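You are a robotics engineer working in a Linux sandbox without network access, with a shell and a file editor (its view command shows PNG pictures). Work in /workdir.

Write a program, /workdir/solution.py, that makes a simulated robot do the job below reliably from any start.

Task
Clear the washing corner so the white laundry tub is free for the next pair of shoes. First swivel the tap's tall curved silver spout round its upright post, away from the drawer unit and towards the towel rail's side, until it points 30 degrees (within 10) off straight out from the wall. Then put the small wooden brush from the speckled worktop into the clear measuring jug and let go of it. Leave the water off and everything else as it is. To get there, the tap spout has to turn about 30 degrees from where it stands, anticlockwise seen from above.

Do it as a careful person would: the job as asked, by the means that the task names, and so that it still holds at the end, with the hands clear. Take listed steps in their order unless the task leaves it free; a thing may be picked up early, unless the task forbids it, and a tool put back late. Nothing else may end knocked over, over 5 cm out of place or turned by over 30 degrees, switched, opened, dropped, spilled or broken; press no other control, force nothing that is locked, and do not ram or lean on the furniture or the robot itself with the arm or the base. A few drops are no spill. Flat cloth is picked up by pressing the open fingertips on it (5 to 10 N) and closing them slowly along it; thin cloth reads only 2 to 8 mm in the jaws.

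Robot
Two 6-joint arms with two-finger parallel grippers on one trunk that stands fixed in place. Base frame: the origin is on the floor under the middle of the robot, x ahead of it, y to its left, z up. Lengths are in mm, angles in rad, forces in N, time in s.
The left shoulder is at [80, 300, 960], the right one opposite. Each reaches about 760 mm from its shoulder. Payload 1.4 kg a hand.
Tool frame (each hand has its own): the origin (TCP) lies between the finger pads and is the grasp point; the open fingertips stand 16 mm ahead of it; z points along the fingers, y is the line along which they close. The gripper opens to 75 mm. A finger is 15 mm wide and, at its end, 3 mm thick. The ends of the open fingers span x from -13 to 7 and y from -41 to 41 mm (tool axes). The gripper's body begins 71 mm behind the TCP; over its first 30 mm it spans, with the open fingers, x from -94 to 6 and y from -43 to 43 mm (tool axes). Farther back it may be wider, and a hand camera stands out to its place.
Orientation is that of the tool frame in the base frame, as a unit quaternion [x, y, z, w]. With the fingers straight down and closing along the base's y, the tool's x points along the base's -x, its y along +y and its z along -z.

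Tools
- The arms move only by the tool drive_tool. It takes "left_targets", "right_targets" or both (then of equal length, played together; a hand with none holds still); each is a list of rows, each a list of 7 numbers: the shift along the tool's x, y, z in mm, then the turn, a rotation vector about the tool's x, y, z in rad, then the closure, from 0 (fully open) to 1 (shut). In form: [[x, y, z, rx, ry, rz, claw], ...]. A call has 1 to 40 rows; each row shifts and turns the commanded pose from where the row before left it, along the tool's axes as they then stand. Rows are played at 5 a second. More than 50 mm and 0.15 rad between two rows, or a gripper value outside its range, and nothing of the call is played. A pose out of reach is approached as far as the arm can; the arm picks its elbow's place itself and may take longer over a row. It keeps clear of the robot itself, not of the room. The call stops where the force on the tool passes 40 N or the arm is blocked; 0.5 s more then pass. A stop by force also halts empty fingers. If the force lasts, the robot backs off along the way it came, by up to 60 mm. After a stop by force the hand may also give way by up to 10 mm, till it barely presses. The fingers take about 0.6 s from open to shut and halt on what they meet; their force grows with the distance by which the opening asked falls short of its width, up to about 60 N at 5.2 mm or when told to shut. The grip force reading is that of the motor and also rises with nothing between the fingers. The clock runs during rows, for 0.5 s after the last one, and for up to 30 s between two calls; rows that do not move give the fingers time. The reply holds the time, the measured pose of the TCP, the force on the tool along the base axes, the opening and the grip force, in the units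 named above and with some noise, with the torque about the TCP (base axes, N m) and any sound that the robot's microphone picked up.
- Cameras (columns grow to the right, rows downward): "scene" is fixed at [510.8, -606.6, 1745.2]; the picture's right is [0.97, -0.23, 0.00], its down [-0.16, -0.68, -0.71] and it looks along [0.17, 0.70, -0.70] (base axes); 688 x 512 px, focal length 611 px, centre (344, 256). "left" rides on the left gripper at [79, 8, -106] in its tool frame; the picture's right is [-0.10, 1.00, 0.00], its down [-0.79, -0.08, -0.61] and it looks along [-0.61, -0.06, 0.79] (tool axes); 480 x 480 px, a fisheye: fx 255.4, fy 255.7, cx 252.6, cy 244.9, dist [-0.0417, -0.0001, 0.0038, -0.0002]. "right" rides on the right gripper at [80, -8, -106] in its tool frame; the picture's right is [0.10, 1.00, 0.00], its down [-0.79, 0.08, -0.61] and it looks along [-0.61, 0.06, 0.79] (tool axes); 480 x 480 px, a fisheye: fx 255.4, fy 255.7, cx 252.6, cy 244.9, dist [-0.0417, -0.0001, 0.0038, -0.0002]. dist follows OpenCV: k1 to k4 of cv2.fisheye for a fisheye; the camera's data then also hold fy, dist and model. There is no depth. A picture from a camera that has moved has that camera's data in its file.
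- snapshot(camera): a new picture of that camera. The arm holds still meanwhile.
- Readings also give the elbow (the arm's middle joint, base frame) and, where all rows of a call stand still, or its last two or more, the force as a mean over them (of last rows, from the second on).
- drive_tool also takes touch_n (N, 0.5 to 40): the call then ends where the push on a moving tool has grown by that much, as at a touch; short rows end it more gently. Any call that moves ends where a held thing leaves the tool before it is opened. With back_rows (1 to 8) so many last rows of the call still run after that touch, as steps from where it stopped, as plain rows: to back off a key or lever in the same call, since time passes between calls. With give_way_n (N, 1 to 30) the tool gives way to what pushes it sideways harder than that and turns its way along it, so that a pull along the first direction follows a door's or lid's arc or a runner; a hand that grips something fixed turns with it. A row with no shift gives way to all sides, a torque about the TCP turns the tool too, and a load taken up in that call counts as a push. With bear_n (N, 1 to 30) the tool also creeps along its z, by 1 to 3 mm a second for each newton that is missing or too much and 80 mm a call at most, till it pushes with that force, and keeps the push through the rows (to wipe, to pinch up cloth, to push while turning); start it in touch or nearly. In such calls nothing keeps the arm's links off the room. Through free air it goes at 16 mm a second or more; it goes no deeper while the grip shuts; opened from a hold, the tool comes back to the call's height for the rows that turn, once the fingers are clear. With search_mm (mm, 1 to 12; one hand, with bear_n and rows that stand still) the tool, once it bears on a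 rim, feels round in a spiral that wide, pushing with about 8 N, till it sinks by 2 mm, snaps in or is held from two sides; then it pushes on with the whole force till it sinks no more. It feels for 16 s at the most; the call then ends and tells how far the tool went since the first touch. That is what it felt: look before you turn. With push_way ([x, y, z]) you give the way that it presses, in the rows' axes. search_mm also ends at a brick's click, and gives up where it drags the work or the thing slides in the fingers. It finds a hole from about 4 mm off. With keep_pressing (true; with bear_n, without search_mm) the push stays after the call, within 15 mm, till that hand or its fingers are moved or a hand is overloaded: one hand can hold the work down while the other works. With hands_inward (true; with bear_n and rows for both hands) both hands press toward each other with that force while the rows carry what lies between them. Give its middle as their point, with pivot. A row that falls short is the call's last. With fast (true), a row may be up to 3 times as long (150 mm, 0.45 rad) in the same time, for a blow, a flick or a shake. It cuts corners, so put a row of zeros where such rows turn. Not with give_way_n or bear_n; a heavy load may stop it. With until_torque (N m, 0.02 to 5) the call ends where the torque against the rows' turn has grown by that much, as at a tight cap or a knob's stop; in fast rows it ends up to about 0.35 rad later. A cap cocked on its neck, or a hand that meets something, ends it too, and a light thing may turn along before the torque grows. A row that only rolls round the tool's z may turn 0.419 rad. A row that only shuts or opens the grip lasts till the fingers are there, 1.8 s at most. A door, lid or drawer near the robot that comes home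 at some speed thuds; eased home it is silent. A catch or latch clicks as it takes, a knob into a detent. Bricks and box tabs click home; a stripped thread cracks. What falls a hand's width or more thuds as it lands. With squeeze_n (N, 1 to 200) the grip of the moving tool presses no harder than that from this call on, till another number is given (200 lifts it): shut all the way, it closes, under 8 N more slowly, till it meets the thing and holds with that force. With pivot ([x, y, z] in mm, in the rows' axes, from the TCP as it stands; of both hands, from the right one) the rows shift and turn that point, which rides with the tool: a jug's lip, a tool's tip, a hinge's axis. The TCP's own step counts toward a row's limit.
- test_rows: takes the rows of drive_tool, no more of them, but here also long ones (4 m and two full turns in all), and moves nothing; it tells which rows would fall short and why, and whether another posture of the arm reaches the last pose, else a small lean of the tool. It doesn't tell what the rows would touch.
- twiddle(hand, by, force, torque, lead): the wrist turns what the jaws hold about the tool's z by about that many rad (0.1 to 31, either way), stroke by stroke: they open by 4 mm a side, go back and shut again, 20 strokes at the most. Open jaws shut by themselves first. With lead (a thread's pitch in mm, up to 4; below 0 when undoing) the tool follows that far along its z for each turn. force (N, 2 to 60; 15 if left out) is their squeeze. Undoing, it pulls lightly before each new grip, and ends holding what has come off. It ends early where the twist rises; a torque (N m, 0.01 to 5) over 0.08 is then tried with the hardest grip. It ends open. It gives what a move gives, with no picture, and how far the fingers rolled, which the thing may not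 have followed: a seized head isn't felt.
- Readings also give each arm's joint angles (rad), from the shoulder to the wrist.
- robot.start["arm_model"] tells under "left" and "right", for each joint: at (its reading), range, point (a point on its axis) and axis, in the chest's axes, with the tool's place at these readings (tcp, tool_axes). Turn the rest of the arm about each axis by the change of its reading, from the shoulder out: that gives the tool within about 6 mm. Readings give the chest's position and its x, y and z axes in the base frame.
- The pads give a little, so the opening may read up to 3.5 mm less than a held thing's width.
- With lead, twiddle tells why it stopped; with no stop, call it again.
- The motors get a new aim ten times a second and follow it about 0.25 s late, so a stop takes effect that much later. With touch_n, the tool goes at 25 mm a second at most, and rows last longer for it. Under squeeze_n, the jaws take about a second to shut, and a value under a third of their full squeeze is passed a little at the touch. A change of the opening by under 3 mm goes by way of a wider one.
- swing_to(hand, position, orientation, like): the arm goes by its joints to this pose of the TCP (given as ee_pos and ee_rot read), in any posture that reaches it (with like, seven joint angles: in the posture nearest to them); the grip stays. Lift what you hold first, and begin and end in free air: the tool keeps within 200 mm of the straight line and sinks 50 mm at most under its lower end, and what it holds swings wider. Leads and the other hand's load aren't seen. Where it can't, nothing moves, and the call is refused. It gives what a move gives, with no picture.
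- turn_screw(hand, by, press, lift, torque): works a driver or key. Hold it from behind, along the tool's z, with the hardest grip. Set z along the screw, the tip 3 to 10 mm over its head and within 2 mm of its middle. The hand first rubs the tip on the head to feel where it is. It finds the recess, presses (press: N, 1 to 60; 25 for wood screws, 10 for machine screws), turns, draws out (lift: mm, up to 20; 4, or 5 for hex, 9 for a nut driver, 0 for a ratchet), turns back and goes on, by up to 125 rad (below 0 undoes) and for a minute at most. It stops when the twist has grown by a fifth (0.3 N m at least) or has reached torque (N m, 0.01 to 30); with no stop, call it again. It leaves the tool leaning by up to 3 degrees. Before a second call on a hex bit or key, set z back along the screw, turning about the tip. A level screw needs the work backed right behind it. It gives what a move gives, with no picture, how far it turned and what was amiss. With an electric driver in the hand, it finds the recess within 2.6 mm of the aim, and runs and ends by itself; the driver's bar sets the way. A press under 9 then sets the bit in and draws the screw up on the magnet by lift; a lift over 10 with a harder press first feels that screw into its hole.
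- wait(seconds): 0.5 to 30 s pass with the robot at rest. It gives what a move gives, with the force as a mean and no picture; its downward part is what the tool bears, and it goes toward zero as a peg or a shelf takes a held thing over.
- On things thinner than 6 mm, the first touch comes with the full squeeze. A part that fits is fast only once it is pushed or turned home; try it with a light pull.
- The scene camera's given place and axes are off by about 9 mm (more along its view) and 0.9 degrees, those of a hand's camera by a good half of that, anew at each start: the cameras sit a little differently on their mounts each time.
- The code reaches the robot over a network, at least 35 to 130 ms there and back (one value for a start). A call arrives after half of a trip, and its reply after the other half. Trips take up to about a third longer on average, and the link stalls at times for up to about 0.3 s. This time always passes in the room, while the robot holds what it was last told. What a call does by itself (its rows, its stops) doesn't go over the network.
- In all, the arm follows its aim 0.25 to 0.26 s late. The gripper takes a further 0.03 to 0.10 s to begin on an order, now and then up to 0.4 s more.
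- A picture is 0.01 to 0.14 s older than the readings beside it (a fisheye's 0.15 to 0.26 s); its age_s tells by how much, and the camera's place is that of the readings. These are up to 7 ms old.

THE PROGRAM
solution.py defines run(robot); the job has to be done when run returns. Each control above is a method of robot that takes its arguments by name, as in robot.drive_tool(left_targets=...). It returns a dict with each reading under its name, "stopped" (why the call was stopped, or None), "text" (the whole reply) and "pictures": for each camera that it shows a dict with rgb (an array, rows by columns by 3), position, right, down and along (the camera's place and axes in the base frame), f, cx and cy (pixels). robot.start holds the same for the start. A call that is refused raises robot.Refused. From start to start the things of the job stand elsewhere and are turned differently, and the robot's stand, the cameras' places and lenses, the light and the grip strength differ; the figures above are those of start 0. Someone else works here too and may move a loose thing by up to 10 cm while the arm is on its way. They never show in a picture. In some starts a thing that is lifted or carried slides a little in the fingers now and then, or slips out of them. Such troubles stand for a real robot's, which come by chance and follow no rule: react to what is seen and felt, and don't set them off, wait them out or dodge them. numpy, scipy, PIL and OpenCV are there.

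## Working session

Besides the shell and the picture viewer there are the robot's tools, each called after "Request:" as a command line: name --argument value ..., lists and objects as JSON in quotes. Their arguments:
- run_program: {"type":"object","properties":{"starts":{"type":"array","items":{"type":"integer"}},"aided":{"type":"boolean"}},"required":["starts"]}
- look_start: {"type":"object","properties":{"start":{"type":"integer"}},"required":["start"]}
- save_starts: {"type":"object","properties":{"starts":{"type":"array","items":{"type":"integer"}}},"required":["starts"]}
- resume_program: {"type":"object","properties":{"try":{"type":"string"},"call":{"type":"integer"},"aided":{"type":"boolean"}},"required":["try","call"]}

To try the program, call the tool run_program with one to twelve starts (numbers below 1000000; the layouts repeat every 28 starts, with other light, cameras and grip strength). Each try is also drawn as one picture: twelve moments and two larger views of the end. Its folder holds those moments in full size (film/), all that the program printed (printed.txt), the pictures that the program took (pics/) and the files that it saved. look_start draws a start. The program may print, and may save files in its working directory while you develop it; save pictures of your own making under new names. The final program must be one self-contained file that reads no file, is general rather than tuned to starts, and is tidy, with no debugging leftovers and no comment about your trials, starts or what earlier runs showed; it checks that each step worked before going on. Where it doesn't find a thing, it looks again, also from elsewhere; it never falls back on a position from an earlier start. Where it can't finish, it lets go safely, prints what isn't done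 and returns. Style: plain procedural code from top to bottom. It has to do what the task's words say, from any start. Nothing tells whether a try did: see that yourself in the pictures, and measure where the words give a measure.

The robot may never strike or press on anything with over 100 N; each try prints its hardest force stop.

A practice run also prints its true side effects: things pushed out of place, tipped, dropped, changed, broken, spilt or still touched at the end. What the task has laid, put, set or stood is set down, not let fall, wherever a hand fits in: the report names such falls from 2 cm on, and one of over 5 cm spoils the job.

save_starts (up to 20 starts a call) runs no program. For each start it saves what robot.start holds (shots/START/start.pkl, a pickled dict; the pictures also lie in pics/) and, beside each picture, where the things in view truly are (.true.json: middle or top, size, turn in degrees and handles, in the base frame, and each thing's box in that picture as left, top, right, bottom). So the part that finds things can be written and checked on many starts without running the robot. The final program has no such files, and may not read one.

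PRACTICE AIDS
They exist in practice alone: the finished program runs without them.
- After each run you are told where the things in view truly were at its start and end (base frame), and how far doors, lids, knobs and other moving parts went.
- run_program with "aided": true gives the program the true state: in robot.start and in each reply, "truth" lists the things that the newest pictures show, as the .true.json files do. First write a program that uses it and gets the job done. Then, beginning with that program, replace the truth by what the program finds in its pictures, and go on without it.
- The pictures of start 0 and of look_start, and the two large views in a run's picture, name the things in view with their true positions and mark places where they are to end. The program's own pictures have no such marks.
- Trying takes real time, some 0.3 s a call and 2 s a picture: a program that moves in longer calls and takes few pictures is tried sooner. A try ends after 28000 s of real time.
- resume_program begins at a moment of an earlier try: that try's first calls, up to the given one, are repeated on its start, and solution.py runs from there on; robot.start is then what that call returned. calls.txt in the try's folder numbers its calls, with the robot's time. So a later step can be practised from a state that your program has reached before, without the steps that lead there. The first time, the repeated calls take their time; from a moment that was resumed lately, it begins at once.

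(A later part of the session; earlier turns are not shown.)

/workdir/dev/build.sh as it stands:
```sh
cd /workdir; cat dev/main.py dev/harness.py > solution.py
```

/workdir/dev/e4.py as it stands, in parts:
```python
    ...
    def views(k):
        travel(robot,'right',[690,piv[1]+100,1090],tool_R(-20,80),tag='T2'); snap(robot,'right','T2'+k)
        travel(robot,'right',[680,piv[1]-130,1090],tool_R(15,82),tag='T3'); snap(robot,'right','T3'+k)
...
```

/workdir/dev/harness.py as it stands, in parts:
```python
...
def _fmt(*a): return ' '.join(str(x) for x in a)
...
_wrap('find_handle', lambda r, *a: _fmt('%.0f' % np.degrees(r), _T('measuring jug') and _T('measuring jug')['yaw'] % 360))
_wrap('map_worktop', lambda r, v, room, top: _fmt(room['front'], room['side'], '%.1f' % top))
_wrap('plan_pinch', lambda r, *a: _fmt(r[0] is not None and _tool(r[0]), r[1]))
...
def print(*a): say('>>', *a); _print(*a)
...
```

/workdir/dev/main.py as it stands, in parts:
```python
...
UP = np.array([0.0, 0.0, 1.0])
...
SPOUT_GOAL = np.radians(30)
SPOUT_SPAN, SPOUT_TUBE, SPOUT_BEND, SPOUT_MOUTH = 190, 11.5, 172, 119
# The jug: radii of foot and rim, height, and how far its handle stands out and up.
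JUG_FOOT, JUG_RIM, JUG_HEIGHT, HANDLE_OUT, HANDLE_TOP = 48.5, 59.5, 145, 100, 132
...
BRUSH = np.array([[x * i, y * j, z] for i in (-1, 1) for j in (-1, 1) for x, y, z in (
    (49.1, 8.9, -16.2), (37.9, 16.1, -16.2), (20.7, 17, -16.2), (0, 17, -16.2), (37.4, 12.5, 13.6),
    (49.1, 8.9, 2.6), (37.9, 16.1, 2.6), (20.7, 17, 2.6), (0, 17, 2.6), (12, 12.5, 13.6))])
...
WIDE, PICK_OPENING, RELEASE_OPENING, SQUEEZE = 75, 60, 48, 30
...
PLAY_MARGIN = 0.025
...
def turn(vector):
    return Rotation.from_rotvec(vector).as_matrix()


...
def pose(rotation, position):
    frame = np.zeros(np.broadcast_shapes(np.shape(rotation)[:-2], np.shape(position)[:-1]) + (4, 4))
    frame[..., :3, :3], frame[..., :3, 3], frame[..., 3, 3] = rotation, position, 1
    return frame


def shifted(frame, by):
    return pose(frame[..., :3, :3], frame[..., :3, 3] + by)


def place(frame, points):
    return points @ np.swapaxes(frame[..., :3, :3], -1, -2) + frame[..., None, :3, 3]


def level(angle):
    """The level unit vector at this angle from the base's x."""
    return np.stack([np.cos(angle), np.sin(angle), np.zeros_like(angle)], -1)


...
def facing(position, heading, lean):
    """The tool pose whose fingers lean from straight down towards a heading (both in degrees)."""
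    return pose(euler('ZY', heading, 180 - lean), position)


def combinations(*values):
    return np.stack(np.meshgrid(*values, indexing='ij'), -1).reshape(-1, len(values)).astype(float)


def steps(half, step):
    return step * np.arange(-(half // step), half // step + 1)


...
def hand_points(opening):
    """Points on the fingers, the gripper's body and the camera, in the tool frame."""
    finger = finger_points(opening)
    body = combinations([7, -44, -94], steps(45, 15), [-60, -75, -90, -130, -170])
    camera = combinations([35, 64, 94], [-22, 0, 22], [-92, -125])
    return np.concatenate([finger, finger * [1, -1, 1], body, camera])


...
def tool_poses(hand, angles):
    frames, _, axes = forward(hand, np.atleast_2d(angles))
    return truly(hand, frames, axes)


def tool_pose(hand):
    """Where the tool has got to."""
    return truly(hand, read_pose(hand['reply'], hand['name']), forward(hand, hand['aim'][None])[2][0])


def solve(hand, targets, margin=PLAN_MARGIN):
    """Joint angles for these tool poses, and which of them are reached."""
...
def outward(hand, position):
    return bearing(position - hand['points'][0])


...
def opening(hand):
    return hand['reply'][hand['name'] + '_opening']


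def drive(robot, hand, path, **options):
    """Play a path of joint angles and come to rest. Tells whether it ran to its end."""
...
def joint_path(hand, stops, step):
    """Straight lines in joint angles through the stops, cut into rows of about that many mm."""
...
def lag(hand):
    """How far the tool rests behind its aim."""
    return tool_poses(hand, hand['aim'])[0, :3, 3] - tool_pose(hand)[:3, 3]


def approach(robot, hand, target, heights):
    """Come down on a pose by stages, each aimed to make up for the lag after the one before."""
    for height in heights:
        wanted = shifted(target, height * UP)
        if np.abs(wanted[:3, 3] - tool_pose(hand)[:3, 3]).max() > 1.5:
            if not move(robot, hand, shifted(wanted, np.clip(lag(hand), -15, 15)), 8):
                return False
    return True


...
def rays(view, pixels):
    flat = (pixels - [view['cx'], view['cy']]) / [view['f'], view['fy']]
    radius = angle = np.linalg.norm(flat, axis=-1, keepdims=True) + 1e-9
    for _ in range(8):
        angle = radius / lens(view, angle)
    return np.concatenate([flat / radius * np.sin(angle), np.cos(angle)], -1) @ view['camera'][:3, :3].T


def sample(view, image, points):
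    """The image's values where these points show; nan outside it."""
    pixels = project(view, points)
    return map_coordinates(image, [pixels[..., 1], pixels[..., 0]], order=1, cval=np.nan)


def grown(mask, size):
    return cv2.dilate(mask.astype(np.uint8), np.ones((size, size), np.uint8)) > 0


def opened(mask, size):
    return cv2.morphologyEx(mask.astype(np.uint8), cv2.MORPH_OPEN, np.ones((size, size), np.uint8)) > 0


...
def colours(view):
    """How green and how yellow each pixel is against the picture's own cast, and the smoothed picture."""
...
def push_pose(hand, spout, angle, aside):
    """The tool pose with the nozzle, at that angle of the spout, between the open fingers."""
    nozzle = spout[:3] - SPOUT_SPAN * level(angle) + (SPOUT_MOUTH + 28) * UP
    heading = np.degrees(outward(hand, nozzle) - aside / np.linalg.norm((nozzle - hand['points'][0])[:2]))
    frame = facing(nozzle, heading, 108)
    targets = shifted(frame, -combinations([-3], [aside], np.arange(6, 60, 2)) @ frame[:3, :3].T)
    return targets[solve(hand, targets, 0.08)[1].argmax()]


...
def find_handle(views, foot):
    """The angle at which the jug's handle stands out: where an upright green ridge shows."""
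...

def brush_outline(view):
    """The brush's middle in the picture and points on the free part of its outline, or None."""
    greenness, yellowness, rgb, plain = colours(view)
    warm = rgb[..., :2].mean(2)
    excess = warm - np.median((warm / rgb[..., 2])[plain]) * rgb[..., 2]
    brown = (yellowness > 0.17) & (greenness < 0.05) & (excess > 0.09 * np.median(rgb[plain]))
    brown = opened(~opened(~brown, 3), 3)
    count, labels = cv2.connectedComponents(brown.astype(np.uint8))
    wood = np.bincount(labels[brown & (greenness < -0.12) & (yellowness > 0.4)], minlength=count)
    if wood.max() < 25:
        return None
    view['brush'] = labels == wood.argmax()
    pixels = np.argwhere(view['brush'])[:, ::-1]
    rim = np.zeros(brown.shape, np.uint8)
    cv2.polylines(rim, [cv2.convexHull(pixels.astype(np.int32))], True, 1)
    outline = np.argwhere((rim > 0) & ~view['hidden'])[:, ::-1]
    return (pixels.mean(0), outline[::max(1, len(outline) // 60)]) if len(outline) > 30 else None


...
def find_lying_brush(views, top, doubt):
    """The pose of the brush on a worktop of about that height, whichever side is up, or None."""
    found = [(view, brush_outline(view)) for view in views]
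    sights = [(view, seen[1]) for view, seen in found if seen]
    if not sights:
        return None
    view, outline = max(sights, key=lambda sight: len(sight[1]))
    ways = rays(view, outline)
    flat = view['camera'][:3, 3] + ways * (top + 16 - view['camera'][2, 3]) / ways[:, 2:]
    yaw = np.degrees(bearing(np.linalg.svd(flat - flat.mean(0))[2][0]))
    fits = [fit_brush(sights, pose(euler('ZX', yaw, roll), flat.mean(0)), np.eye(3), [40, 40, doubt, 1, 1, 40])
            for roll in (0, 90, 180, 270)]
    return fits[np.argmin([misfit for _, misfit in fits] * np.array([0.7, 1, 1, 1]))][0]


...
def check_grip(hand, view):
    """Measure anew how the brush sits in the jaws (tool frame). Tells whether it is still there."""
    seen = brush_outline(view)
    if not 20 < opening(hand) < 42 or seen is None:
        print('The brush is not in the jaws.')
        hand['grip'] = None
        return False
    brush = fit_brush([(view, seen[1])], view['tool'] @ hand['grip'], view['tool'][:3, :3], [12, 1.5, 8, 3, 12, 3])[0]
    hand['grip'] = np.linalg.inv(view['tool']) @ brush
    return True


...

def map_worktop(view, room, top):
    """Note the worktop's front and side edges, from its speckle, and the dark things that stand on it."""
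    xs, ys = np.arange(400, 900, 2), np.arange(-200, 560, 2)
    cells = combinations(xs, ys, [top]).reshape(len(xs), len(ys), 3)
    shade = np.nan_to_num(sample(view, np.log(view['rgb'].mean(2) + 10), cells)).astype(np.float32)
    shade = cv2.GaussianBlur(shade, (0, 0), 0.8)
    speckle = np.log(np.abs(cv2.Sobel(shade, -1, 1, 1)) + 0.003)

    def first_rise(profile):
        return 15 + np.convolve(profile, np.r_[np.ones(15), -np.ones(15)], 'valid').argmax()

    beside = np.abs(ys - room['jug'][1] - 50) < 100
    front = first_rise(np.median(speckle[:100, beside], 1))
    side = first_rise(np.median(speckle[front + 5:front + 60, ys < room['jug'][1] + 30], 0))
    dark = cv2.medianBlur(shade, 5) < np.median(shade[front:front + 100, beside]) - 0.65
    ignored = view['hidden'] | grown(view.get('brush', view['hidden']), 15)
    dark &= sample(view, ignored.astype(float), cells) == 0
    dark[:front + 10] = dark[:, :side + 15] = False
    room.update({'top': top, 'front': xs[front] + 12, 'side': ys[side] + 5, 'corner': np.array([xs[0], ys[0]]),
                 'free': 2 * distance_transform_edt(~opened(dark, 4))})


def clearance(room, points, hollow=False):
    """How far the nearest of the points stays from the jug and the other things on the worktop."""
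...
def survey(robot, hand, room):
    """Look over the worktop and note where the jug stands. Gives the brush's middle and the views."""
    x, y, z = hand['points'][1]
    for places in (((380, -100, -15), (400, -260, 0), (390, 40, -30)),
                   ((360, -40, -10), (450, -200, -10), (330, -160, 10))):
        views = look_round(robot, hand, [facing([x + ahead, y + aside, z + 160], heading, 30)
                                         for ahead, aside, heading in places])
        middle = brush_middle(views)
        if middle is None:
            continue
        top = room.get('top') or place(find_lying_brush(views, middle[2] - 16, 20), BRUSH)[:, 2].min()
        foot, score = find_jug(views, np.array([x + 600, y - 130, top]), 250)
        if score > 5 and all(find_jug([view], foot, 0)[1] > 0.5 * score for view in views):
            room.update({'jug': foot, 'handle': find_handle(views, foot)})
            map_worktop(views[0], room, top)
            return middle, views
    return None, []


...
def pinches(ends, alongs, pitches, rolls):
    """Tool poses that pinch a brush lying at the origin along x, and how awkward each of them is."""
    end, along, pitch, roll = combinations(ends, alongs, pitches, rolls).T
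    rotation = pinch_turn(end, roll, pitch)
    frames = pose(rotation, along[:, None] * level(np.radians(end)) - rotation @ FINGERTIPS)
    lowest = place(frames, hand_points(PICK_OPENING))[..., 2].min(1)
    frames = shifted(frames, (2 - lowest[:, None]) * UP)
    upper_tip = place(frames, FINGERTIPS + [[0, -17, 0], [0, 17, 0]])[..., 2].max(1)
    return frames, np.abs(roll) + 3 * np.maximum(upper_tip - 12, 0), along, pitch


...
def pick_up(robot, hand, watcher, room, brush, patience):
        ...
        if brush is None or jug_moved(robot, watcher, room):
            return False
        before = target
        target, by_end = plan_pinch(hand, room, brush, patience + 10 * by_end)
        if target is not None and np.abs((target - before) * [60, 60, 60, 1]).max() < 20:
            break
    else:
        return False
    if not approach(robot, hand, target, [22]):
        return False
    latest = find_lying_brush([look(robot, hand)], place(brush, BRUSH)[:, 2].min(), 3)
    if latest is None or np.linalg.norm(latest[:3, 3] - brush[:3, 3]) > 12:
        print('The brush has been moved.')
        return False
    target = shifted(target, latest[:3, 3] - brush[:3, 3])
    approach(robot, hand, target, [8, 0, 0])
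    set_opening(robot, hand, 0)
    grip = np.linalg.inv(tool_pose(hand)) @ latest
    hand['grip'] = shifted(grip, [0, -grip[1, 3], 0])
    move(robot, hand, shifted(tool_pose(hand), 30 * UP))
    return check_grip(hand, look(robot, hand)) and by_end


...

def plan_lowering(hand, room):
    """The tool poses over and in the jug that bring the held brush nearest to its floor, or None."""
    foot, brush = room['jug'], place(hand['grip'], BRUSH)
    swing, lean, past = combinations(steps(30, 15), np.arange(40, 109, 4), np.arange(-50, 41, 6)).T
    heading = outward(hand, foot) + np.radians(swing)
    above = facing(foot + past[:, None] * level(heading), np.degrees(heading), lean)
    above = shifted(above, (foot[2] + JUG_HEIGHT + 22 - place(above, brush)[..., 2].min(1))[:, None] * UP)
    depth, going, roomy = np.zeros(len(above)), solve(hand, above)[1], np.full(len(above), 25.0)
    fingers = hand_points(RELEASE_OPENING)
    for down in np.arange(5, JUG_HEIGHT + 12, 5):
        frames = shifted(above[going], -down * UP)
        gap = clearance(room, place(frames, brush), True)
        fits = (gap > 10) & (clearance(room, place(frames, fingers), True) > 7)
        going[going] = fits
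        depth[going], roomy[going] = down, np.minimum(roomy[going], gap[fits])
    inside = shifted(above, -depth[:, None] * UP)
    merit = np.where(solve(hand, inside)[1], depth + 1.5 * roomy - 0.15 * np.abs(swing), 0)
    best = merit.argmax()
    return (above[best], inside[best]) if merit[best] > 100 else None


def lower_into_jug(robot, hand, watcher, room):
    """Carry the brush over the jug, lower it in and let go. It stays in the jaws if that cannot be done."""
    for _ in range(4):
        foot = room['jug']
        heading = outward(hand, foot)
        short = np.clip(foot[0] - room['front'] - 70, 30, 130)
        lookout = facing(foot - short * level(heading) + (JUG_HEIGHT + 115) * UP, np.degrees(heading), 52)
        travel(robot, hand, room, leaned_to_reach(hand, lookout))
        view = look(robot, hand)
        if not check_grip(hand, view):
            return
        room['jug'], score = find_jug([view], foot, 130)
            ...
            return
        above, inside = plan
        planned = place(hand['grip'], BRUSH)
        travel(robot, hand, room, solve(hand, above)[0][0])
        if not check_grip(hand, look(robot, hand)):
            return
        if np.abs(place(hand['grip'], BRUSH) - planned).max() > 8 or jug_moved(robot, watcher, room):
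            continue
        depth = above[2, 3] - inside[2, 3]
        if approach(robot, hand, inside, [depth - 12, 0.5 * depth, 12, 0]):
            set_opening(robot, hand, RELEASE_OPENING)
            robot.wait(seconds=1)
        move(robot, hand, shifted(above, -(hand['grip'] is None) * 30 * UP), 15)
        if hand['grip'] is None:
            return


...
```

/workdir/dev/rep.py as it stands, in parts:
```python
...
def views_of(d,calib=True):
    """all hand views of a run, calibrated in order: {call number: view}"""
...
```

View /workdir/pics/sheet.png

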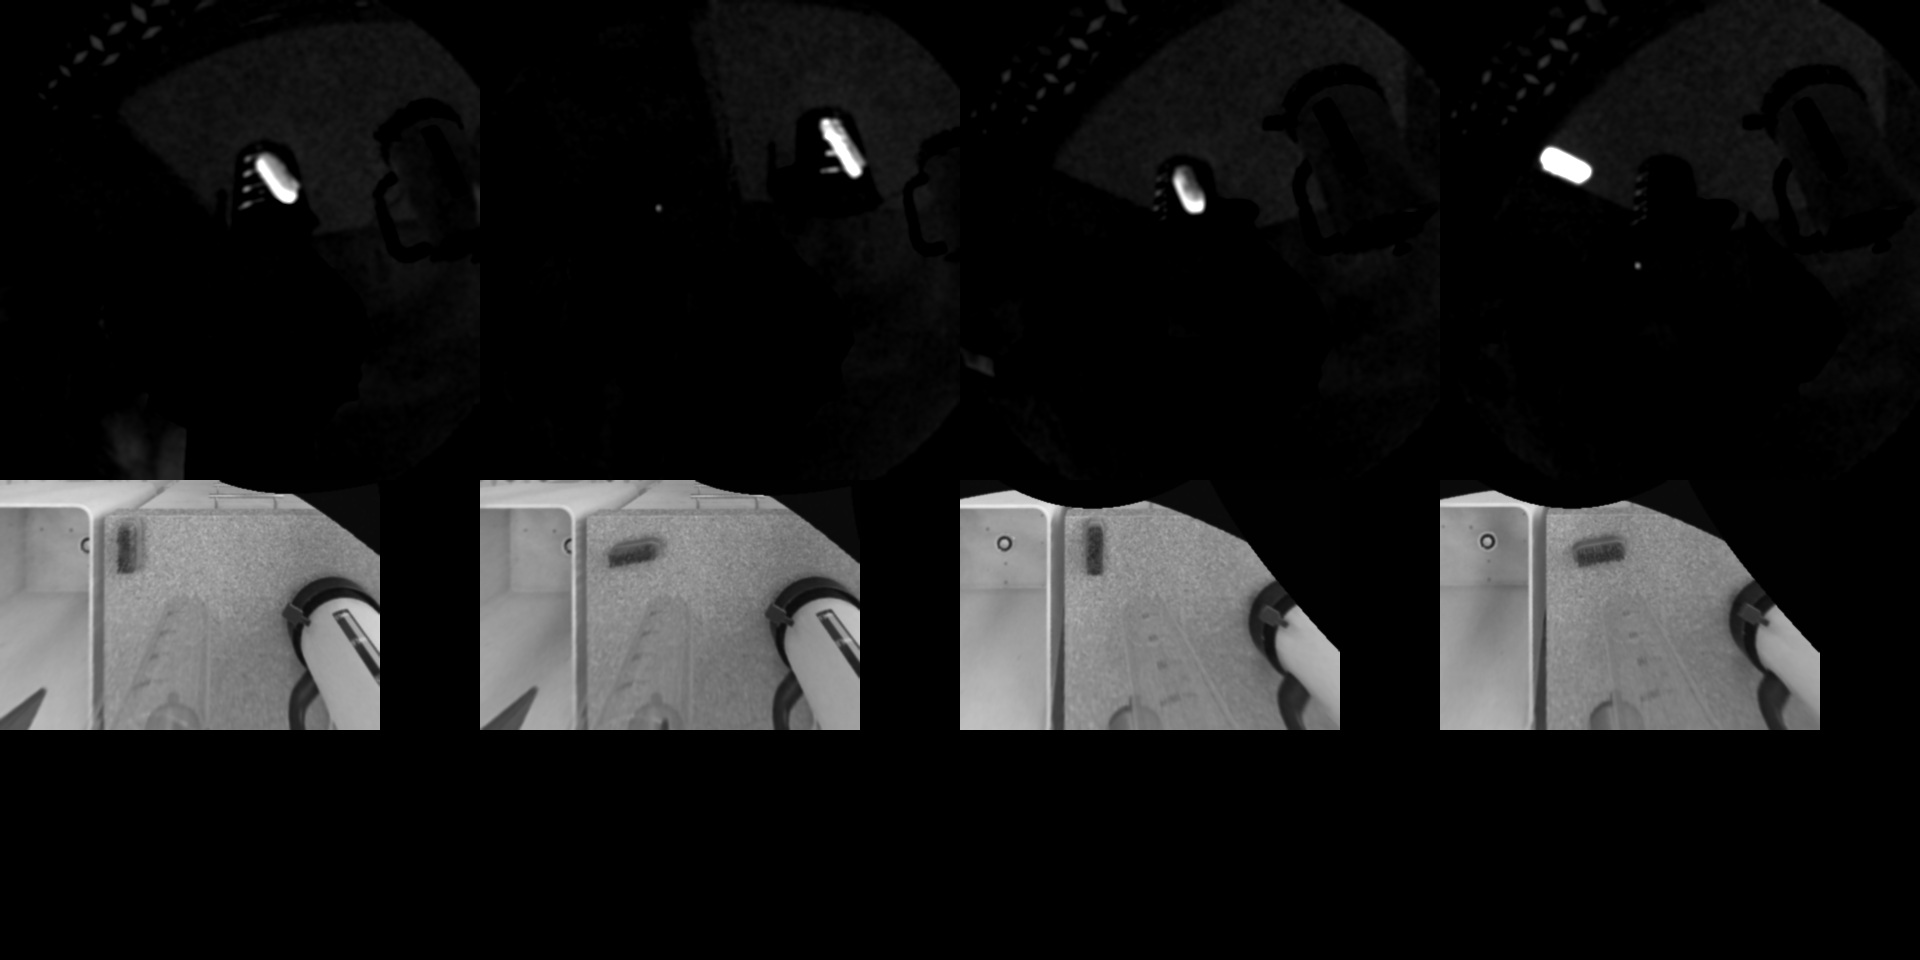

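```bash
cd /workdir; cat > dev/ed.py <<'E'
def rep(a,b,f='/workdir/dev/main.py',n=1):
    s=open(f).read(); assert s.count(a)==n,(s.count(a),a); open(f,'w').write(s.replace(a,b))
def func(name,new,f='/workdir/dev/main.py'):
    import re
    s=open(f).read(); i=s.index('\ndef '+name+'(')+1; m=re.search(r'\n\n\n(def |# ---)',s[i:]); j=i+m.start() if m else len(s)-1
    open(f,'w').write(s[:i]+new.strip('\n')+s[j:])
E
cd dev; python3 - <<'E'
from ed import *
rep("190, 11.5, 172, 119","190, 11.5, 172, 123")
rep("(SPOUT_MOUTH + 28) * UP","(SPOUT_MOUTH + 34) * UP")
rep('''def level(angle):''','''def between(first, last, share):
    """The pose that share of the way from one pose to another."""
    twist = Rotation.from_matrix(last[..., :3, :3] @ np.swapaxes(first[..., :3, :3], -1, -2)).as_rotvec()
    return pose(turn(share * twist) @ first[..., :3, :3], (1 - share) * first[..., :3, 3] + share * last[..., :3, 3])


def level(angle):''')
func('move','''
def move(robot, hand, target, step=12):
    """Go to a nearby pose along a straight line."""
    start = tool_poses(hand, hand['aim'])[0]
    shares = np.linspace(0, 1, int(np.linalg.norm(target[:3, 3] - start[:3, 3]) / 25) + 2)[1:, None]
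    stops = solve(hand, between(start, target, shares), PLAY_MARGIN)[0]
    return drive(robot, hand, joint_path(hand, [hand['aim'], *stops], step))
''')
func('approach','''
def approach(robot, hand, stages):
    """Go slowly through these poses, aiming each so as to make up for the lag after the one before."""
    for stage in stages:
        if np.abs(stage[:3, 3] - tool_pose(hand)[:3, 3]).max() > 1.5:
            if not move(robot, hand, shifted(stage, np.clip(lag(hand), -15, 15)), 8):
                return False
    return True
''')
rep("approach(robot, hand, target, [22])","approach(robot, hand, [shifted(target, 22 * UP)])")
rep("approach(robot, hand, target, [8, 0, 0])","approach(robot, hand, [shifted(target, 8 * UP), target, target])",n=2)
func('brush_outline','''
def brush_patch(view):
    """The biggest warm-coloured patch of the picture, which also shows through the jug, or None."""
    greenness, yellowness, rgb, _ = colours(view)
    warmth = cv2.blur(np.where(rgb.min(2) > 12, yellowness - greenness, 0), (5, 5))
    warm = opened((warmth > 0.13) & (rgb.max(2) > 45), 5)
    count, labels = cv2.connectedComponents(warm.astype(np.uint8))
    weights = np.bincount(labels[warm], warmth[warm] - 0.1, count)
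    return labels == weights.argmax() if weights.max() > 20 else None


def brush_outline(view):
    """Points on the part of the brush's outline that nothing hides, or None."""
    patch = brush_patch(view)
    if patch is None:
        return None
    greenness, yellowness, rgb, plain = colours(view)
    yellow = rgb[..., :2].mean(2)
    excess = yellow - np.median((yellow / rgb[..., 2])[plain]) * rgb[..., 2]
    brown = (yellowness > 0.17) & (greenness < 0.05) & (excess > 0.09 * np.median(rgb[plain]))
    brown = opened(~opened(~brown, 3), 3)
    if (brown & patch).sum() < 100:
        return None
    _, labels = cv2.connectedComponents(brown.astype(np.uint8))
    pixels = np.argwhere(labels == np.bincount(labels[brown & patch]).argmax())[:, ::-1]
    rim = cv2.polylines(np.zeros(brown.shape, np.uint8), [cv2.convexHull(pixels.astype(np.int32))], True, 1)
    outline = np.argwhere((rim > 0) & ~view['hidden'])[:, ::-1]
    return outline[::max(1, len(outline) // 60)] if len(outline) > 30 else None
''')
rep('''    found = [(view, brush_outline(view)) for view in views]
    sights = [(view, seen[1]) for view, seen in found if seen]
''','''    sights = [(view, outline) for view, outline in zip(views, map(brush_outline, views)) if outline is not None]
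''')
rep('''    found = [(view, brush_outline(view)) for view in views]
    sights = [(view['camera'][:3, 3], rays(view, seen[0])) for view, seen in found if seen]
''','''    sights = [(view['camera'][:3, 3], rays(view, np.argwhere(patch).mean(0)[::-1]))
              for view, patch in zip(views, map(brush_patch, views)) if patch is not None]
''')
rep('''    seen = brush_outline(view)
    if not 20 < opening(hand) < 42 or seen is None:''','''    outline = brush_outline(view)
    if not 20 < opening(hand) < 42 or outline is None:''')
rep("[(view, seen[1])], view['tool']","[(view, outline)], view['tool']")
func('map_worktop','''
def map_worktop(front_view, side_view, room):
    """Note the worktop's front and side edges, from its speckle, and the dark things that stand on it."""
    xs, ys = np.arange(400, 900, 2), np.arange(-200, 560, 2)
    cells = combinations(xs, ys, [room['top']]).reshape(len(xs), len(ys), 3)

    def from_above(view):
        shade = np.nan_to_num(sample(view, np.log(view['rgb'].mean(2) + 10), cells)).astype(np.float32)
        shade = cv2.GaussianBlur(shade, (0, 0), 0.8)
        return shade, np.log(np.abs(cv2.Sobel(shade, -1, 1, 1)) + 0.003)

    def steepest_rise(profile):
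        return 12 + np.convolve(profile, np.r_[np.ones(12), -np.ones(12)], 'valid').argmax()

    shade, speckle = from_above(front_view)
    middle = np.abs(ys - front_view['tool'][1, 3]) < 100
    front = steepest_rise(np.median(speckle[:80, middle], 1))
    side = steepest_rise(np.median(from_above(side_view)[1][front + 15:front + 90, ys < room['jug'][1] + 30], 0))
    dark = cv2.medianBlur(shade, 5) < np.median(shade[front:front + 100, middle]) - 0.65
    patch = brush_patch(front_view)
    ignored = front_view['hidden'] | (patch is not None and grown(patch, 15))
    dark &= sample(front_view, ignored.astype(float), cells) == 0
    dark[:front + 10] = dark[:, :side + 15] = False
    room.update({'front': xs[front] + 12, 'side': ys[side] + 5, 'corner': np.array([xs[0], ys[0]]),
                 'free': 2 * distance_transform_edt(~opened(dark, 4))})
''')
rep('''            room.update({'jug': foot, 'handle': find_handle(views, foot)})
            map_worktop(views[0], room, top)''','''            room.update({'top': top, 'jug': foot, 'handle': find_handle(views, foot)})
            map_worktop(views[0], views[1], room)''')
func('plan_lowering','''
def plan_lowering(hand, room):
    """The tool poses over and in the jug that bring the held brush nearest to its floor, or None."""
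    foot, brush, fingers = room['jug'], place(hand['grip'], BRUSH), hand_points(RELEASE_OPENING)
    middle = hand['grip'][:3, 3]
    best, plan = 0, None
    for swing in steps(30, 15):
        heading = outward(hand, foot) + np.radians(swing)
        above = facing(foot, np.degrees(heading), np.arange(40, 111, 2))
        above = shifted(above, -above[:, :3, :3] @ middle)
        above = shifted(above, (foot[2] + JUG_HEIGHT + 22 - place(above, brush)[..., 2].min(1))[:, None] * UP)
        upright = np.abs((above @ hand['grip'])[:, 2, 0]) * solve(hand, above)[1]
        if upright.max() < 0.7:
            continue
        above = above[upright.argmax()]
        lean, past, height = combinations(np.arange(40, 109, 4), np.arange(-48, 43, 6),
                                          JUG_HEIGHT + np.arange(-50, 31, 4)).T
        inside = facing(foot + past[:, None] * level(heading) + height[:, None] * UP, np.degrees(heading), lean)
        spare = np.full(len(inside), 12.0)
        for share in np.linspace(1, 0.1, 10):
            frames = between(above, inside, share)
            spare = np.min([spare, clearance(room, place(frames, brush), True) - 9,
                            2 * (clearance(room, place(frames, fingers), True) - 5)], 0)
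            inside, spare = inside[spare > 0], spare[spare > 0]
        if not len(inside):
            continue
        fall = place(inside, brush)[..., 2].min(1) - foot[2]
        merit = (100 - fall + 1.5 * spare - 0.15 * abs(swing)) * (fall > 12) * solve(hand, inside)[1]
        if merit.max() > best:
            best, plan = merit.max(), (above, inside[merit.argmax()])
    return plan
''')
rep('''        depth = above[2, 3] - inside[2, 3]
        if approach(robot, hand, inside, [depth - 12, 0.5 * depth, 12, 0]):''','''        if approach(robot, hand, [between(above, inside, share) for share in (0.1, 0.5, 0.85, 1)]):''')
rep("move(robot, hand, shifted(above, -(hand['grip'] is None) * 30 * UP), 15)","move(robot, hand, above, 15)")
rep("frames = shifted(frames, (2 - lowest[:, None]) * UP)\n    upper_tip","frames = shifted(frames, -lowest[:, None] * UP)\n    upper_tip")
rep("np.maximum(upper_tip - 12, 0)","np.maximum(upper_tip - 10, 0)")
rep("lambda r, v, room, top: _fmt(room['front'], room['side'], '%.1f' % top)","lambda r, v, w, room: _fmt(room['front'], room['side'], '%.1f' % room['top'])",'harness.py')
E
sh build.sh; cat > /workdir/dev/brief.py <<'E'
import sys,re,glob
for d in sys.argv[1:]:
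    print('=====',d)
    for l in open(d+'/out.txt'):
        l=l.rstrip().replace('np.float64','').replace('array','')
        if re.match(r'\s+#',l) and not re.search(r' o [\d.]+ \S',l): continue
        if re.match(r'find_jug \S+ 1 0 ',l) or 'TRUTH suede' in l or 'TRUTH tap' in l or l.startswith('brush_middle'): continue
        print(re.sub(r' +',' ',l)[:170])
E
```

```text
(no output)
```

Request:
run_program --starts '[2,18,10,7]' --aided true

```text
start 2: the program ran to its end; ended at 762 s after 386 calls; force stops 0; side effects: none; picture: runs/009_start2/film.png
truly, at the start (base frame, mm): tap spout middle [917.0, -300.0, 1130.0], turned to 0.0 degrees (shut 0.0, open 60.0); suede brush middle [520.0, 70.0, 885.0], turned -180.0 degrees; measuring jug middle [602.0, 188.0, 942.0], turned 22.0 degrees; kettle switch middle [623.0, 369.0, 908.0], turned to 0.0 degrees (shut 0.0, open 14.0); kettle base middle [679.0, 466.0, 881.0], turned -60.0 degrees; top drawer middle [692.0, 310.0, 744.0], slid to 0.0 (shut 0.0, open 445.0); kettle middle [695.0, 438.0, 984.0], turned -60.0 degrees; kettle lid middle [681.0, 463.0, 1085.0], turned to -0.0 degrees (shut 0.0, open 82.0); second drawer middle [692.0, 310.0, 609.0], slid to 0.0 (shut 0.0, open 445.0)
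truly, at the end (base frame, mm): tap spout middle [926.0, -337.0, 1130.0], turned to 28.2 degrees (shut 0.0, open 60.0); suede brush middle [542.0, 313.0, 885.0], turned 107.0 degrees; measuring jug middle [602.0, 188.0, 942.0], turned 22.0 degrees; kettle switch middle [623.0, 369.0, 908.0], turned to 0.0 degrees (shut 0.0, open 14.0); kettle lid middle [681.0, 463.0, 1085.0], turned to -0.0 degrees (shut 0.0, open 82.0); kettle middle [695.0, 438.0, 984.0], turned -60.0 degrees; kettle base middle [679.0, 466.0, 881.0], turned -60.0 degrees; top drawer middle [692.0, 310.0, 744.0], slid to 0.0 (shut 0.0, open 445.0)
truly, parts that move: tap spout turns from 0 (shut) to 60 (open) degrees: 0 at the start, 0 to 28.2 on the way, 28.2 at the end; kettle switch turns from 0 (shut) to 14 (open) degrees: 0 at the start, 0 to 0 on the way, 0 at the end; top drawer slides from 0 (shut) to 445 (open) mm: 0 at the start, 0 to 0 on the way, 0 at the end; kettle lid turns from 0 (shut) to 82 (open) degrees: -0 at the start, -0 to -0 on the way, -0 at the end; second drawer slides from 0 (shut) to 445 (open) mm: 0 at the start, 0 to 0 on the way, 0 at the end; hot tap turns from 0 (shut) to 85 (open) degrees: 0 at the start, 0 to 0 on the way, 0 at the end; cold tap turns from 0 (shut) to 85 (open) degrees: -0 at the start, -0 to -0 on the way, -0 at the end; third drawer slides from 0 (shut) to 445 (open) mm: 0 at the start, 0 to 0 on the way, 0 at the end
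The spout stands at 0 degrees.
The spout stands at 28 degrees.
The jug has been moved.
The jug has been moved.
The jug has been moved.
Not done: the brush is not in the jug.

start 18: the program ran to its end; ended at 257 s after 149 calls; force stops 0; side effects: none; picture: runs/009_start18/film.png
truly, at the start (base frame, mm): tap spout middle [917.0, -300.0, 1130.0], turned to 0.0 degrees (shut 0.0, open 60.0); suede brush middle [563.0, 40.0, 885.0], turned -4.0 degrees; measuring jug middle [555.0, 174.0, 942.0], turned 179.0 degrees; kettle switch middle [623.0, 369.0, 908.0], turned to 0.0 degrees (shut 0.0, open 14.0); kettle base middle [679.0, 466.0, 881.0], turned -60.0 degrees; top drawer middle [692.0, 310.0, 744.0], slid to 0.0 (shut 0.0, open 445.0); kettle middle [695.0, 438.0, 984.0], turned -60.0 degrees; kettle lid middle [681.0, 463.0, 1085.0], turned to -0.0 degrees (shut 0.0, open 82.0); second drawer middle [692.0, 310.0, 609.0], slid to 0.0 (shut 0.0, open 445.0)
truly, at the end (base frame, mm): tap spout middle [926.0, -336.0, 1130.0], turned to 27.3 degrees (shut 0.0, open 60.0); suede brush middle [582.0, 171.0, 924.0], turned 170.0 degrees; measuring jug middle [556.0, 174.0, 942.0], turned 179.0 degrees; kettle switch middle [624.0, 370.0, 908.0], turned to 0.0 degrees (shut 0.0, open 14.0); kettle lid middle [682.0, 463.0, 1085.0], turned to -0.0 degrees (shut 0.0, open 82.0); kettle middle [696.0, 439.0, 984.0], turned -60.0 degrees; kettle base middle [679.0, 466.0, 881.0], turned -60.0 degrees; top drawer middle [692.0, 310.0, 744.0], slid to 0.0 (shut 0.0, open 445.0)
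truly, parts that move: tap spout turns from 0 (shut) to 60 (open) degrees: 0 at the start, 0 to 27.3 on the way, 27.3 at the end; kettle switch turns from 0 (shut) to 14 (open) degrees: 0 at the start, 0 to 0 on the way, 0 at the end; top drawer slides from 0 (shut) to 445 (open) mm: 0 at the start, 0 to 0 on the way, 0 at the end; kettle lid turns from 0 (shut) to 82 (open) degrees: -0 at the start, -0 to -0 on the way, -0 at the end; second drawer slides from 0 (shut) to 445 (open) mm: 0 at the start, 0 to 0 on the way, 0 at the end; hot tap turns from 0 (shut) to 85 (open) degrees: 0 at the start, 0 to 0 on the way, 0 at the end; cold tap turns from 0 (shut) to 85 (open) degrees: -0 at the start, -0 to -0 on the way, -0 at the end; third drawer slides from 0 (shut) to 445 (open) mm: 0 at the start, 0 to 0 on the way, 0 at the end
The spout stands at 0 degrees.
The spout stands at 28 degrees.
The brush has been moved.
The brush has been moved.
The brush has been moved.
The brush has been moved.
Done: the spout is turned and the brush is in the jug.

start 10: the program ran to its end; ended at 157 s after 90 calls; force stops 0; side effects: none; picture: runs/009_start10/film.png
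truly, at the start (base frame, mm): tap spout middle [917.0, -250.0, 1130.0], turned to 0.0 degrees (shut 0.0, open 60.0); suede brush middle [652.0, 102.0, 885.0], turned -1.0 degrees; measuring jug middle [704.0, 220.0, 942.0], turned 18.0 degrees; kettle switch middle [623.0, 419.0, 908.0], turned to 0.0 degrees (shut 0.0, open 14.0); top drawer middle [692.0, 360.0, 744.0], slid to 0.0 (shut 0.0, open 445.0); kettle base middle [679.0, 516.0, 881.0], turned -60.0 degrees; kettle middle [695.0, 488.0, 984.0], turned -60.0 degrees; kettle lid middle [681.0, 513.0, 1085.0], turned to -0.0 degrees (shut 0.0, open 82.0); second drawer middle [692.0, 360.0, 609.0], slid to 0.0 (shut 0.0, open 445.0)
truly, at the end (base frame, mm): tap spout middle [926.0, -286.0, 1130.0], turned to 27.9 degrees (shut 0.0, open 60.0); suede brush middle [669.0, 221.0, 921.0], turned -14.0 degrees; measuring jug middle [703.0, 221.0, 942.0], turned 18.0 degrees; kettle switch middle [623.0, 419.0, 908.0], turned to 0.0 degrees (shut 0.0, open 14.0); kettle lid middle [681.0, 513.0, 1085.0], turned to -0.0 degrees (shut 0.0, open 82.0); kettle middle [695.0, 488.0, 984.0], turned -60.0 degrees; kettle base middle [679.0, 516.0, 881.0], turned -60.0 degrees; top drawer middle [692.0, 360.0, 744.0], slid to 0.0 (shut 0.0, open 445.0)
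truly, parts that move: tap spout turns from 0 (shut) to 60 (open) degrees: 0 at the start, 0 to 27.9 on the way, 27.9 at the end; kettle switch turns from 0 (shut) to 14 (open) degrees: 0 at the start, 0 to 0 on the way, 0 at the end; top drawer slides from 0 (shut) to 445 (open) mm: 0 at the start, 0 to 0 on the way, 0 at the end; kettle lid turns from 0 (shut) to 82 (open) degrees: -0 at the start, -0 to -0 on the way, -0 at the end; second drawer slides from 0 (shut) to 445 (open) mm: 0 at the start, 0 to 0 on the way, 0 at the end; hot tap turns from 0 (shut) to 85 (open) degrees: 0 at the start, 0 to 0 on the way, 0 at the end; cold tap turns from 0 (shut) to 85 (open) degrees: -0 at the start, -0 to -0 on the way, -0 at the end
The spout stands at 0 degrees.
The spout stands at 26 degrees.
Done: the spout is turned and the brush is in the jug.

start 7: the program ran to its end; ended at 789 s after 401 calls; force stops 0; side effects: jug was pushed out of place; picture: runs/009_start7/film.png
truly, at the start (base frame, mm): tap spout middle [917.0, -350.0, 1130.0], turned to 0.0 degrees (shut 0.0, open 60.0); suede brush middle [503.0, 87.0, 885.0], turned -89.0 degrees; measuring jug middle [696.0, 39.0, 942.0], turned 54.0 degrees; kettle switch middle [623.0, 319.0, 908.0], turned to 0.0 degrees (shut 0.0, open 14.0); kettle base middle [679.0, 416.0, 881.0], turned -60.0 degrees; kettle middle [695.0, 388.0, 984.0], turned -60.0 degrees; top drawer middle [692.0, 260.0, 744.0], slid to 0.0 (shut 0.0, open 445.0); kettle lid middle [681.0, 413.0, 1085.0], turned to -0.0 degrees (shut 0.0, open 82.0); second drawer middle [692.0, 260.0, 609.0], slid to 0.0 (shut 0.0, open 445.0)
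truly, at the end (base frame, mm): tap spout middle [926.0, -387.0, 1130.0], turned to 28.3 degrees (shut 0.0, open 60.0); suede brush middle [530.0, 146.0, 885.0], turned 103.0 degrees; measuring jug middle [753.0, 12.0, 942.0], turned 55.0 degrees; kettle switch middle [623.0, 319.0, 908.0], turned to 0.0 degrees (shut 0.0, open 14.0); kettle lid middle [681.0, 413.0, 1085.0], turned to -0.0 degrees (shut 0.0, open 82.0); kettle middle [695.0, 388.0, 984.0], turned -60.0 degrees; kettle base middle [679.0, 416.0, 881.0], turned -60.0 degrees; top drawer middle [692.0, 260.0, 744.0], slid to 0.0 (shut 0.0, open 445.0)
truly, parts that move: tap spout turns from 0 (shut) to 60 (open) degrees: 0 at the start, 0 to 28.3 on the way, 28.3 at the end; kettle switch turns from 0 (shut) to 14 (open) degrees: 0 at the start, 0 to 0 on the way, 0 at the end; top drawer slides from 0 (shut) to 445 (open) mm: 0 at the start, 0 to 0 on the way, 0 at the end; kettle lid turns from 0 (shut) to 82 (open) degrees: -0 at the start, -0 to -0 on the way, -0 at the end; second drawer slides from 0 (shut) to 445 (open) mm: 0 at the start, 0 to 0 on the way, 0 at the end; hot tap turns from 0 (shut) to 85 (open) degrees: 0 at the start, 0 to 0 on the way, 0 at the end; cold tap turns from 0 (shut) to 85 (open) degrees: -0 at the start, -0 to -0 on the way, -0 at the end; third drawer slides from 0 (shut) to 445 (open) mm: 0 at the start, 0 to 0 on the way, 0 at the end
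The spout stands at 1 degrees.
The spout stands at 28 degrees.
The jug has been moved.
Not done: the brush is not in the jug.
```

```bash
cd /workdir
python3 dev/brief.py runs/009_start7 | head -62
```

```text
===== runs/009_start7
 TRUTH measuring jug [696.0, 39.0, 942.0] 54.0 0 None
mount_shift 0.0s [ 3. -5.4 4. ]
find_spout 0.6s [ 994.8 -345.1 936.1 0.9] err [ -0.2 4.9 -13.9 0.9]
>> The spout stands at 1 degrees.
find_spout 0.2s [ 991.8 -346.1 938.1 0.9] err [ -3.2 3.9 -11.9 0.9]
find_spout 0.7s [ 992.8 -348.1 936.1 28.2] err [ -2.2 1.9 -13.9 -0.1]
>> The spout stands at 28 degrees.
mount_shift 0.0s [ 1.1 -2.4 -3.2]
find_lying_brush 0.3s [504. 89.9 882.8] 90 up 1.0 err (([ 1. , 2.9, -2.2]), (-1.1))
find_jug 0.4s 3 250 [686.8 28.9 866.3] 14.4 err [-0.7 1.5 -3.7]
find_handle 0.0s 60 54.0
map_worktop 0.1s 466 -33 866.3
find_jug 0.1s 1 24 [685.8 32.9 867.3] 17.6 err [-1.7 5.5 -2.7]
find_lying_brush 0.4s [504. 89.9 882.8] 90 up 1.0 err (([ 1. , 2.9, -2.2]), (-1.1))
plan_pinch 0.1s [504.1 126.7 881.9] z [ -0. -37. -93.] x [ -0. -93. 37.] True
find_lying_brush 0.1s [501.6 85.9 888.7] -90 up 1.0 err (([-1.4, -1.1, 3.7]), (-0.6))
find_jug 0.1s 1 130 [686.8 32.9 866.3] 17.5 err [-0.7 5.5 -3.7]
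plan_pinch 0.1s [501.3 122.7 888.1] z [ 0. -37. -93.] x [ 1. -93. 37.] True
find_lying_brush 0.2s [501.6 85.9 888. ] -90 up 1.0 err (([-1.4, -1.1, 3. ]), (-0.7))
check_grip 0.1s [35.4 -0.7 14.7] t 27 world err [-1.4 -1.7 2.2] offs [ 0. -0.1 -0.1 -1.8 1. 2.8]
check_grip 0.1s [33.9 -0.8 15.9] t 22 world err [ 3.8 2. -5.1] offs [ 0.1 -0.1 -0.1 -1.8 1. 2.9]
find_jug 0.1s 1 130 [687.8 28.9 868.3] 13.8 err [ 0.3 1.5 -1.7]
find_jug 0.1s 1 24 [687.8 32.9 866.3] 17.1 err [ 0.3 5.5 -3.7]
plan_lowering 2.2s [ 687.8 28.9 1011.3] z [ 83. -36. -44.] x [-40. 17. -90.] from 1121.0 fall 51.0
check_grip 0.1s [28.4 -1.1 25.4] t -14 world err [15.1 -3. -9.4] offs [ 0. -0.1 -0.1 -1.8 0.9 2.8]
check_grip 0.1s [32.6 -0.8 15.2] t 17 world err [ 3.7 1.9 -2.8] offs [-0. -0.1 -0.1 -1.8 0.9 2.7]
find_jug 0.1s 1 130 [687.8 29.9 870.3] 14.3 err [0.3 2.5 0.3]
find_jug 0.1s 1 24 [687.8 34.9 865.3] 17.2 err [ 0.3 7.5 -4.7]
plan_lowering 2.2s [ 698.8 25.2 1013.3] z [ 85. -37. -37.] x [-34. 15. -93.] from 1122.0 fall 53.0
check_grip 0.1s [31.5 -1.1 19.7] t 12 world err [ 9.3 0.5 -4.4] offs [-0.1 -0.1 -0.1 -1.8 0.9 2.7]
check_grip 0.1s [32.6 -0.8 15.4] t 17 world err [ 3.7 2.1 -2.9] offs [-0.1 -0.1 -0.1 -1.8 0.9 2.7]
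find_jug 0.1s 1 130 [687.8 29.9 868.3] 15.1 err [ 0.3 2.5 -1.7]
find_jug 0.1s 1 24 [686.8 30.9 868.3] 17.3 err [-0.7 3.5 -1.7]
plan_lowering 2.4s [ 698.8 25.2 1011.3] z [ 85. -37. -37.] x [-34. 15. -93.] from 1120.0 fall 52.0
check_grip 0.1s [31.7 -1. 19.6] t 13 world err [ 9.9 1.3 -4.6] offs [ 0. -0.1 -0.1 -1.8 0.9 2.7]
check_grip 0.1s [33. -0.9 15.5] t 18 world err [ 3.4 1.8 -3.5] offs [-0. -0.1 -0.1 -1.8 0.9 2.6]
find_jug 0.1s 1 130 [688.8 29.9 867.3] 14.5 err [ 1.3 2.5 -2.7]
find_jug 0.1s 1 24 [687.8 33.9 866.3] 17.1 err [ 0.3 6.5 -3.7]
plan_lowering 2.3s [ 699.8 25.2 1010.3] z [ 85. -37. -37.] x [-34. 15. -93.] from 1119.0 fall 52.0
check_grip 0.1s [30. -1.1 23.5] t -4 world err [14.2 -0.2 -3.6] offs [-0. -0.1 -0.1 -1.7 0.9 2.6]
plan_set_down 3.0s [534.1 119.4 912.8] z [ 13. 9. -99.] x [ 13. -99. -8.]
find_jug 0.4s 3 250 [686.8 30.9 865.3] 14.3 err [-0.7 3.5 -4.7]
find_handle 0.0s 60 54.0
map_worktop 0.1s 466 -31 866.3
find_jug 0.1s 1 24 [687.8 32.9 866.3] 17.7 err [ 0.3 5.5 -3.7]
find_lying_brush 0.3s [545.8 89.8 882.2] 100 up 1.0 err (([-0.2, 3.8, -2.8]), (-1.5))
plan_pinch 0.1s [539.7 126.1 881.4] z [ 6. -37. -93.] x [ 15. -91. 37.] True
find_lying_brush 0.1s [543.8 84. 888.4] -80 up 1.0 err (([-2.2, -2. , 3.4]), (-0.6))
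find_jug 0.1s 1 130 [687.8 33.9 866.3] 17.7 err [ 0.3 6.5 -3.7]
plan_pinch 0.1s [537.2 120.2 887.7] z [ 7. -37. -93.] x [ 17. -91. 37.] True
find_lying_brush 0.1s [543.8 84. 887.4] -80 up 1.0 err (([-2.2, -2. , 2.4]), (-0.7))
check_grip 0.1s [34.4 -0.1 14.9] t 26 world err [-0.6 -0.9 1.4] offs [ 0.1 -0.1 -0.1 -1.7 1. 2.7]
check_grip 0.1s [32.5 -0.2 15.7] t 19 world err [ 3.5 1.3 -4. ] offs [ 0.1 -0.1 -0.1 -1.7 1. 2.7]
find_jug 0.1s 1 130 [688.8 28.9 868.3] 15.8 err [ 1.3 1.5 -1.7]
find_jug 0.1s 1 24 [687.8 33.9 866.3] 17.7 err [ 0.3 6.5 -3.7]
plan_lowering 2.1s [ 699.8 24.2 1011.3] z [ 85. -37. -37.] x [-34. 15. -93.] from 1120.0 fall 53.0
check_grip 0.1s [28.4 -0.2 23.6] t -9 world err [13.6 -1.7 -2.3] offs [ 0.1 -0.1 -0.1 -1.7 1. 2.7]
check_grip 0.1s [32.3 -0.2 16. ] t 19 world err [ 4. 1.7 -3.2] offs [ 0.1 -0.1 -0.1 -1.7 1. 2.7]
find_jug 0.1s 1 130 [689.8 29.9 865.3] 15.4 err [ 2.3 2.5 -4.7]
find_jug 0.1s 1 24 [688.8 33.9 866.3] 17.7 err [ 1.3 6.5 -3.7]
plan_lowering 2.3s [ 700.8 25.2 1008.3] z [ 85. -37. -37.] x [-34. 15. -93.] from 1117.0 fall 53.0Traceback (most recent call last):
  File "/workdir/dev/brief.py", line 8, in <module>
    print(re.sub(r' +',' ',l)[:170])
    ~~~~~^^^^^^^^^^^^^^^^^^^^^^^^^^^
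BrokenPipeError: [Errno 32] Broken pipe
```

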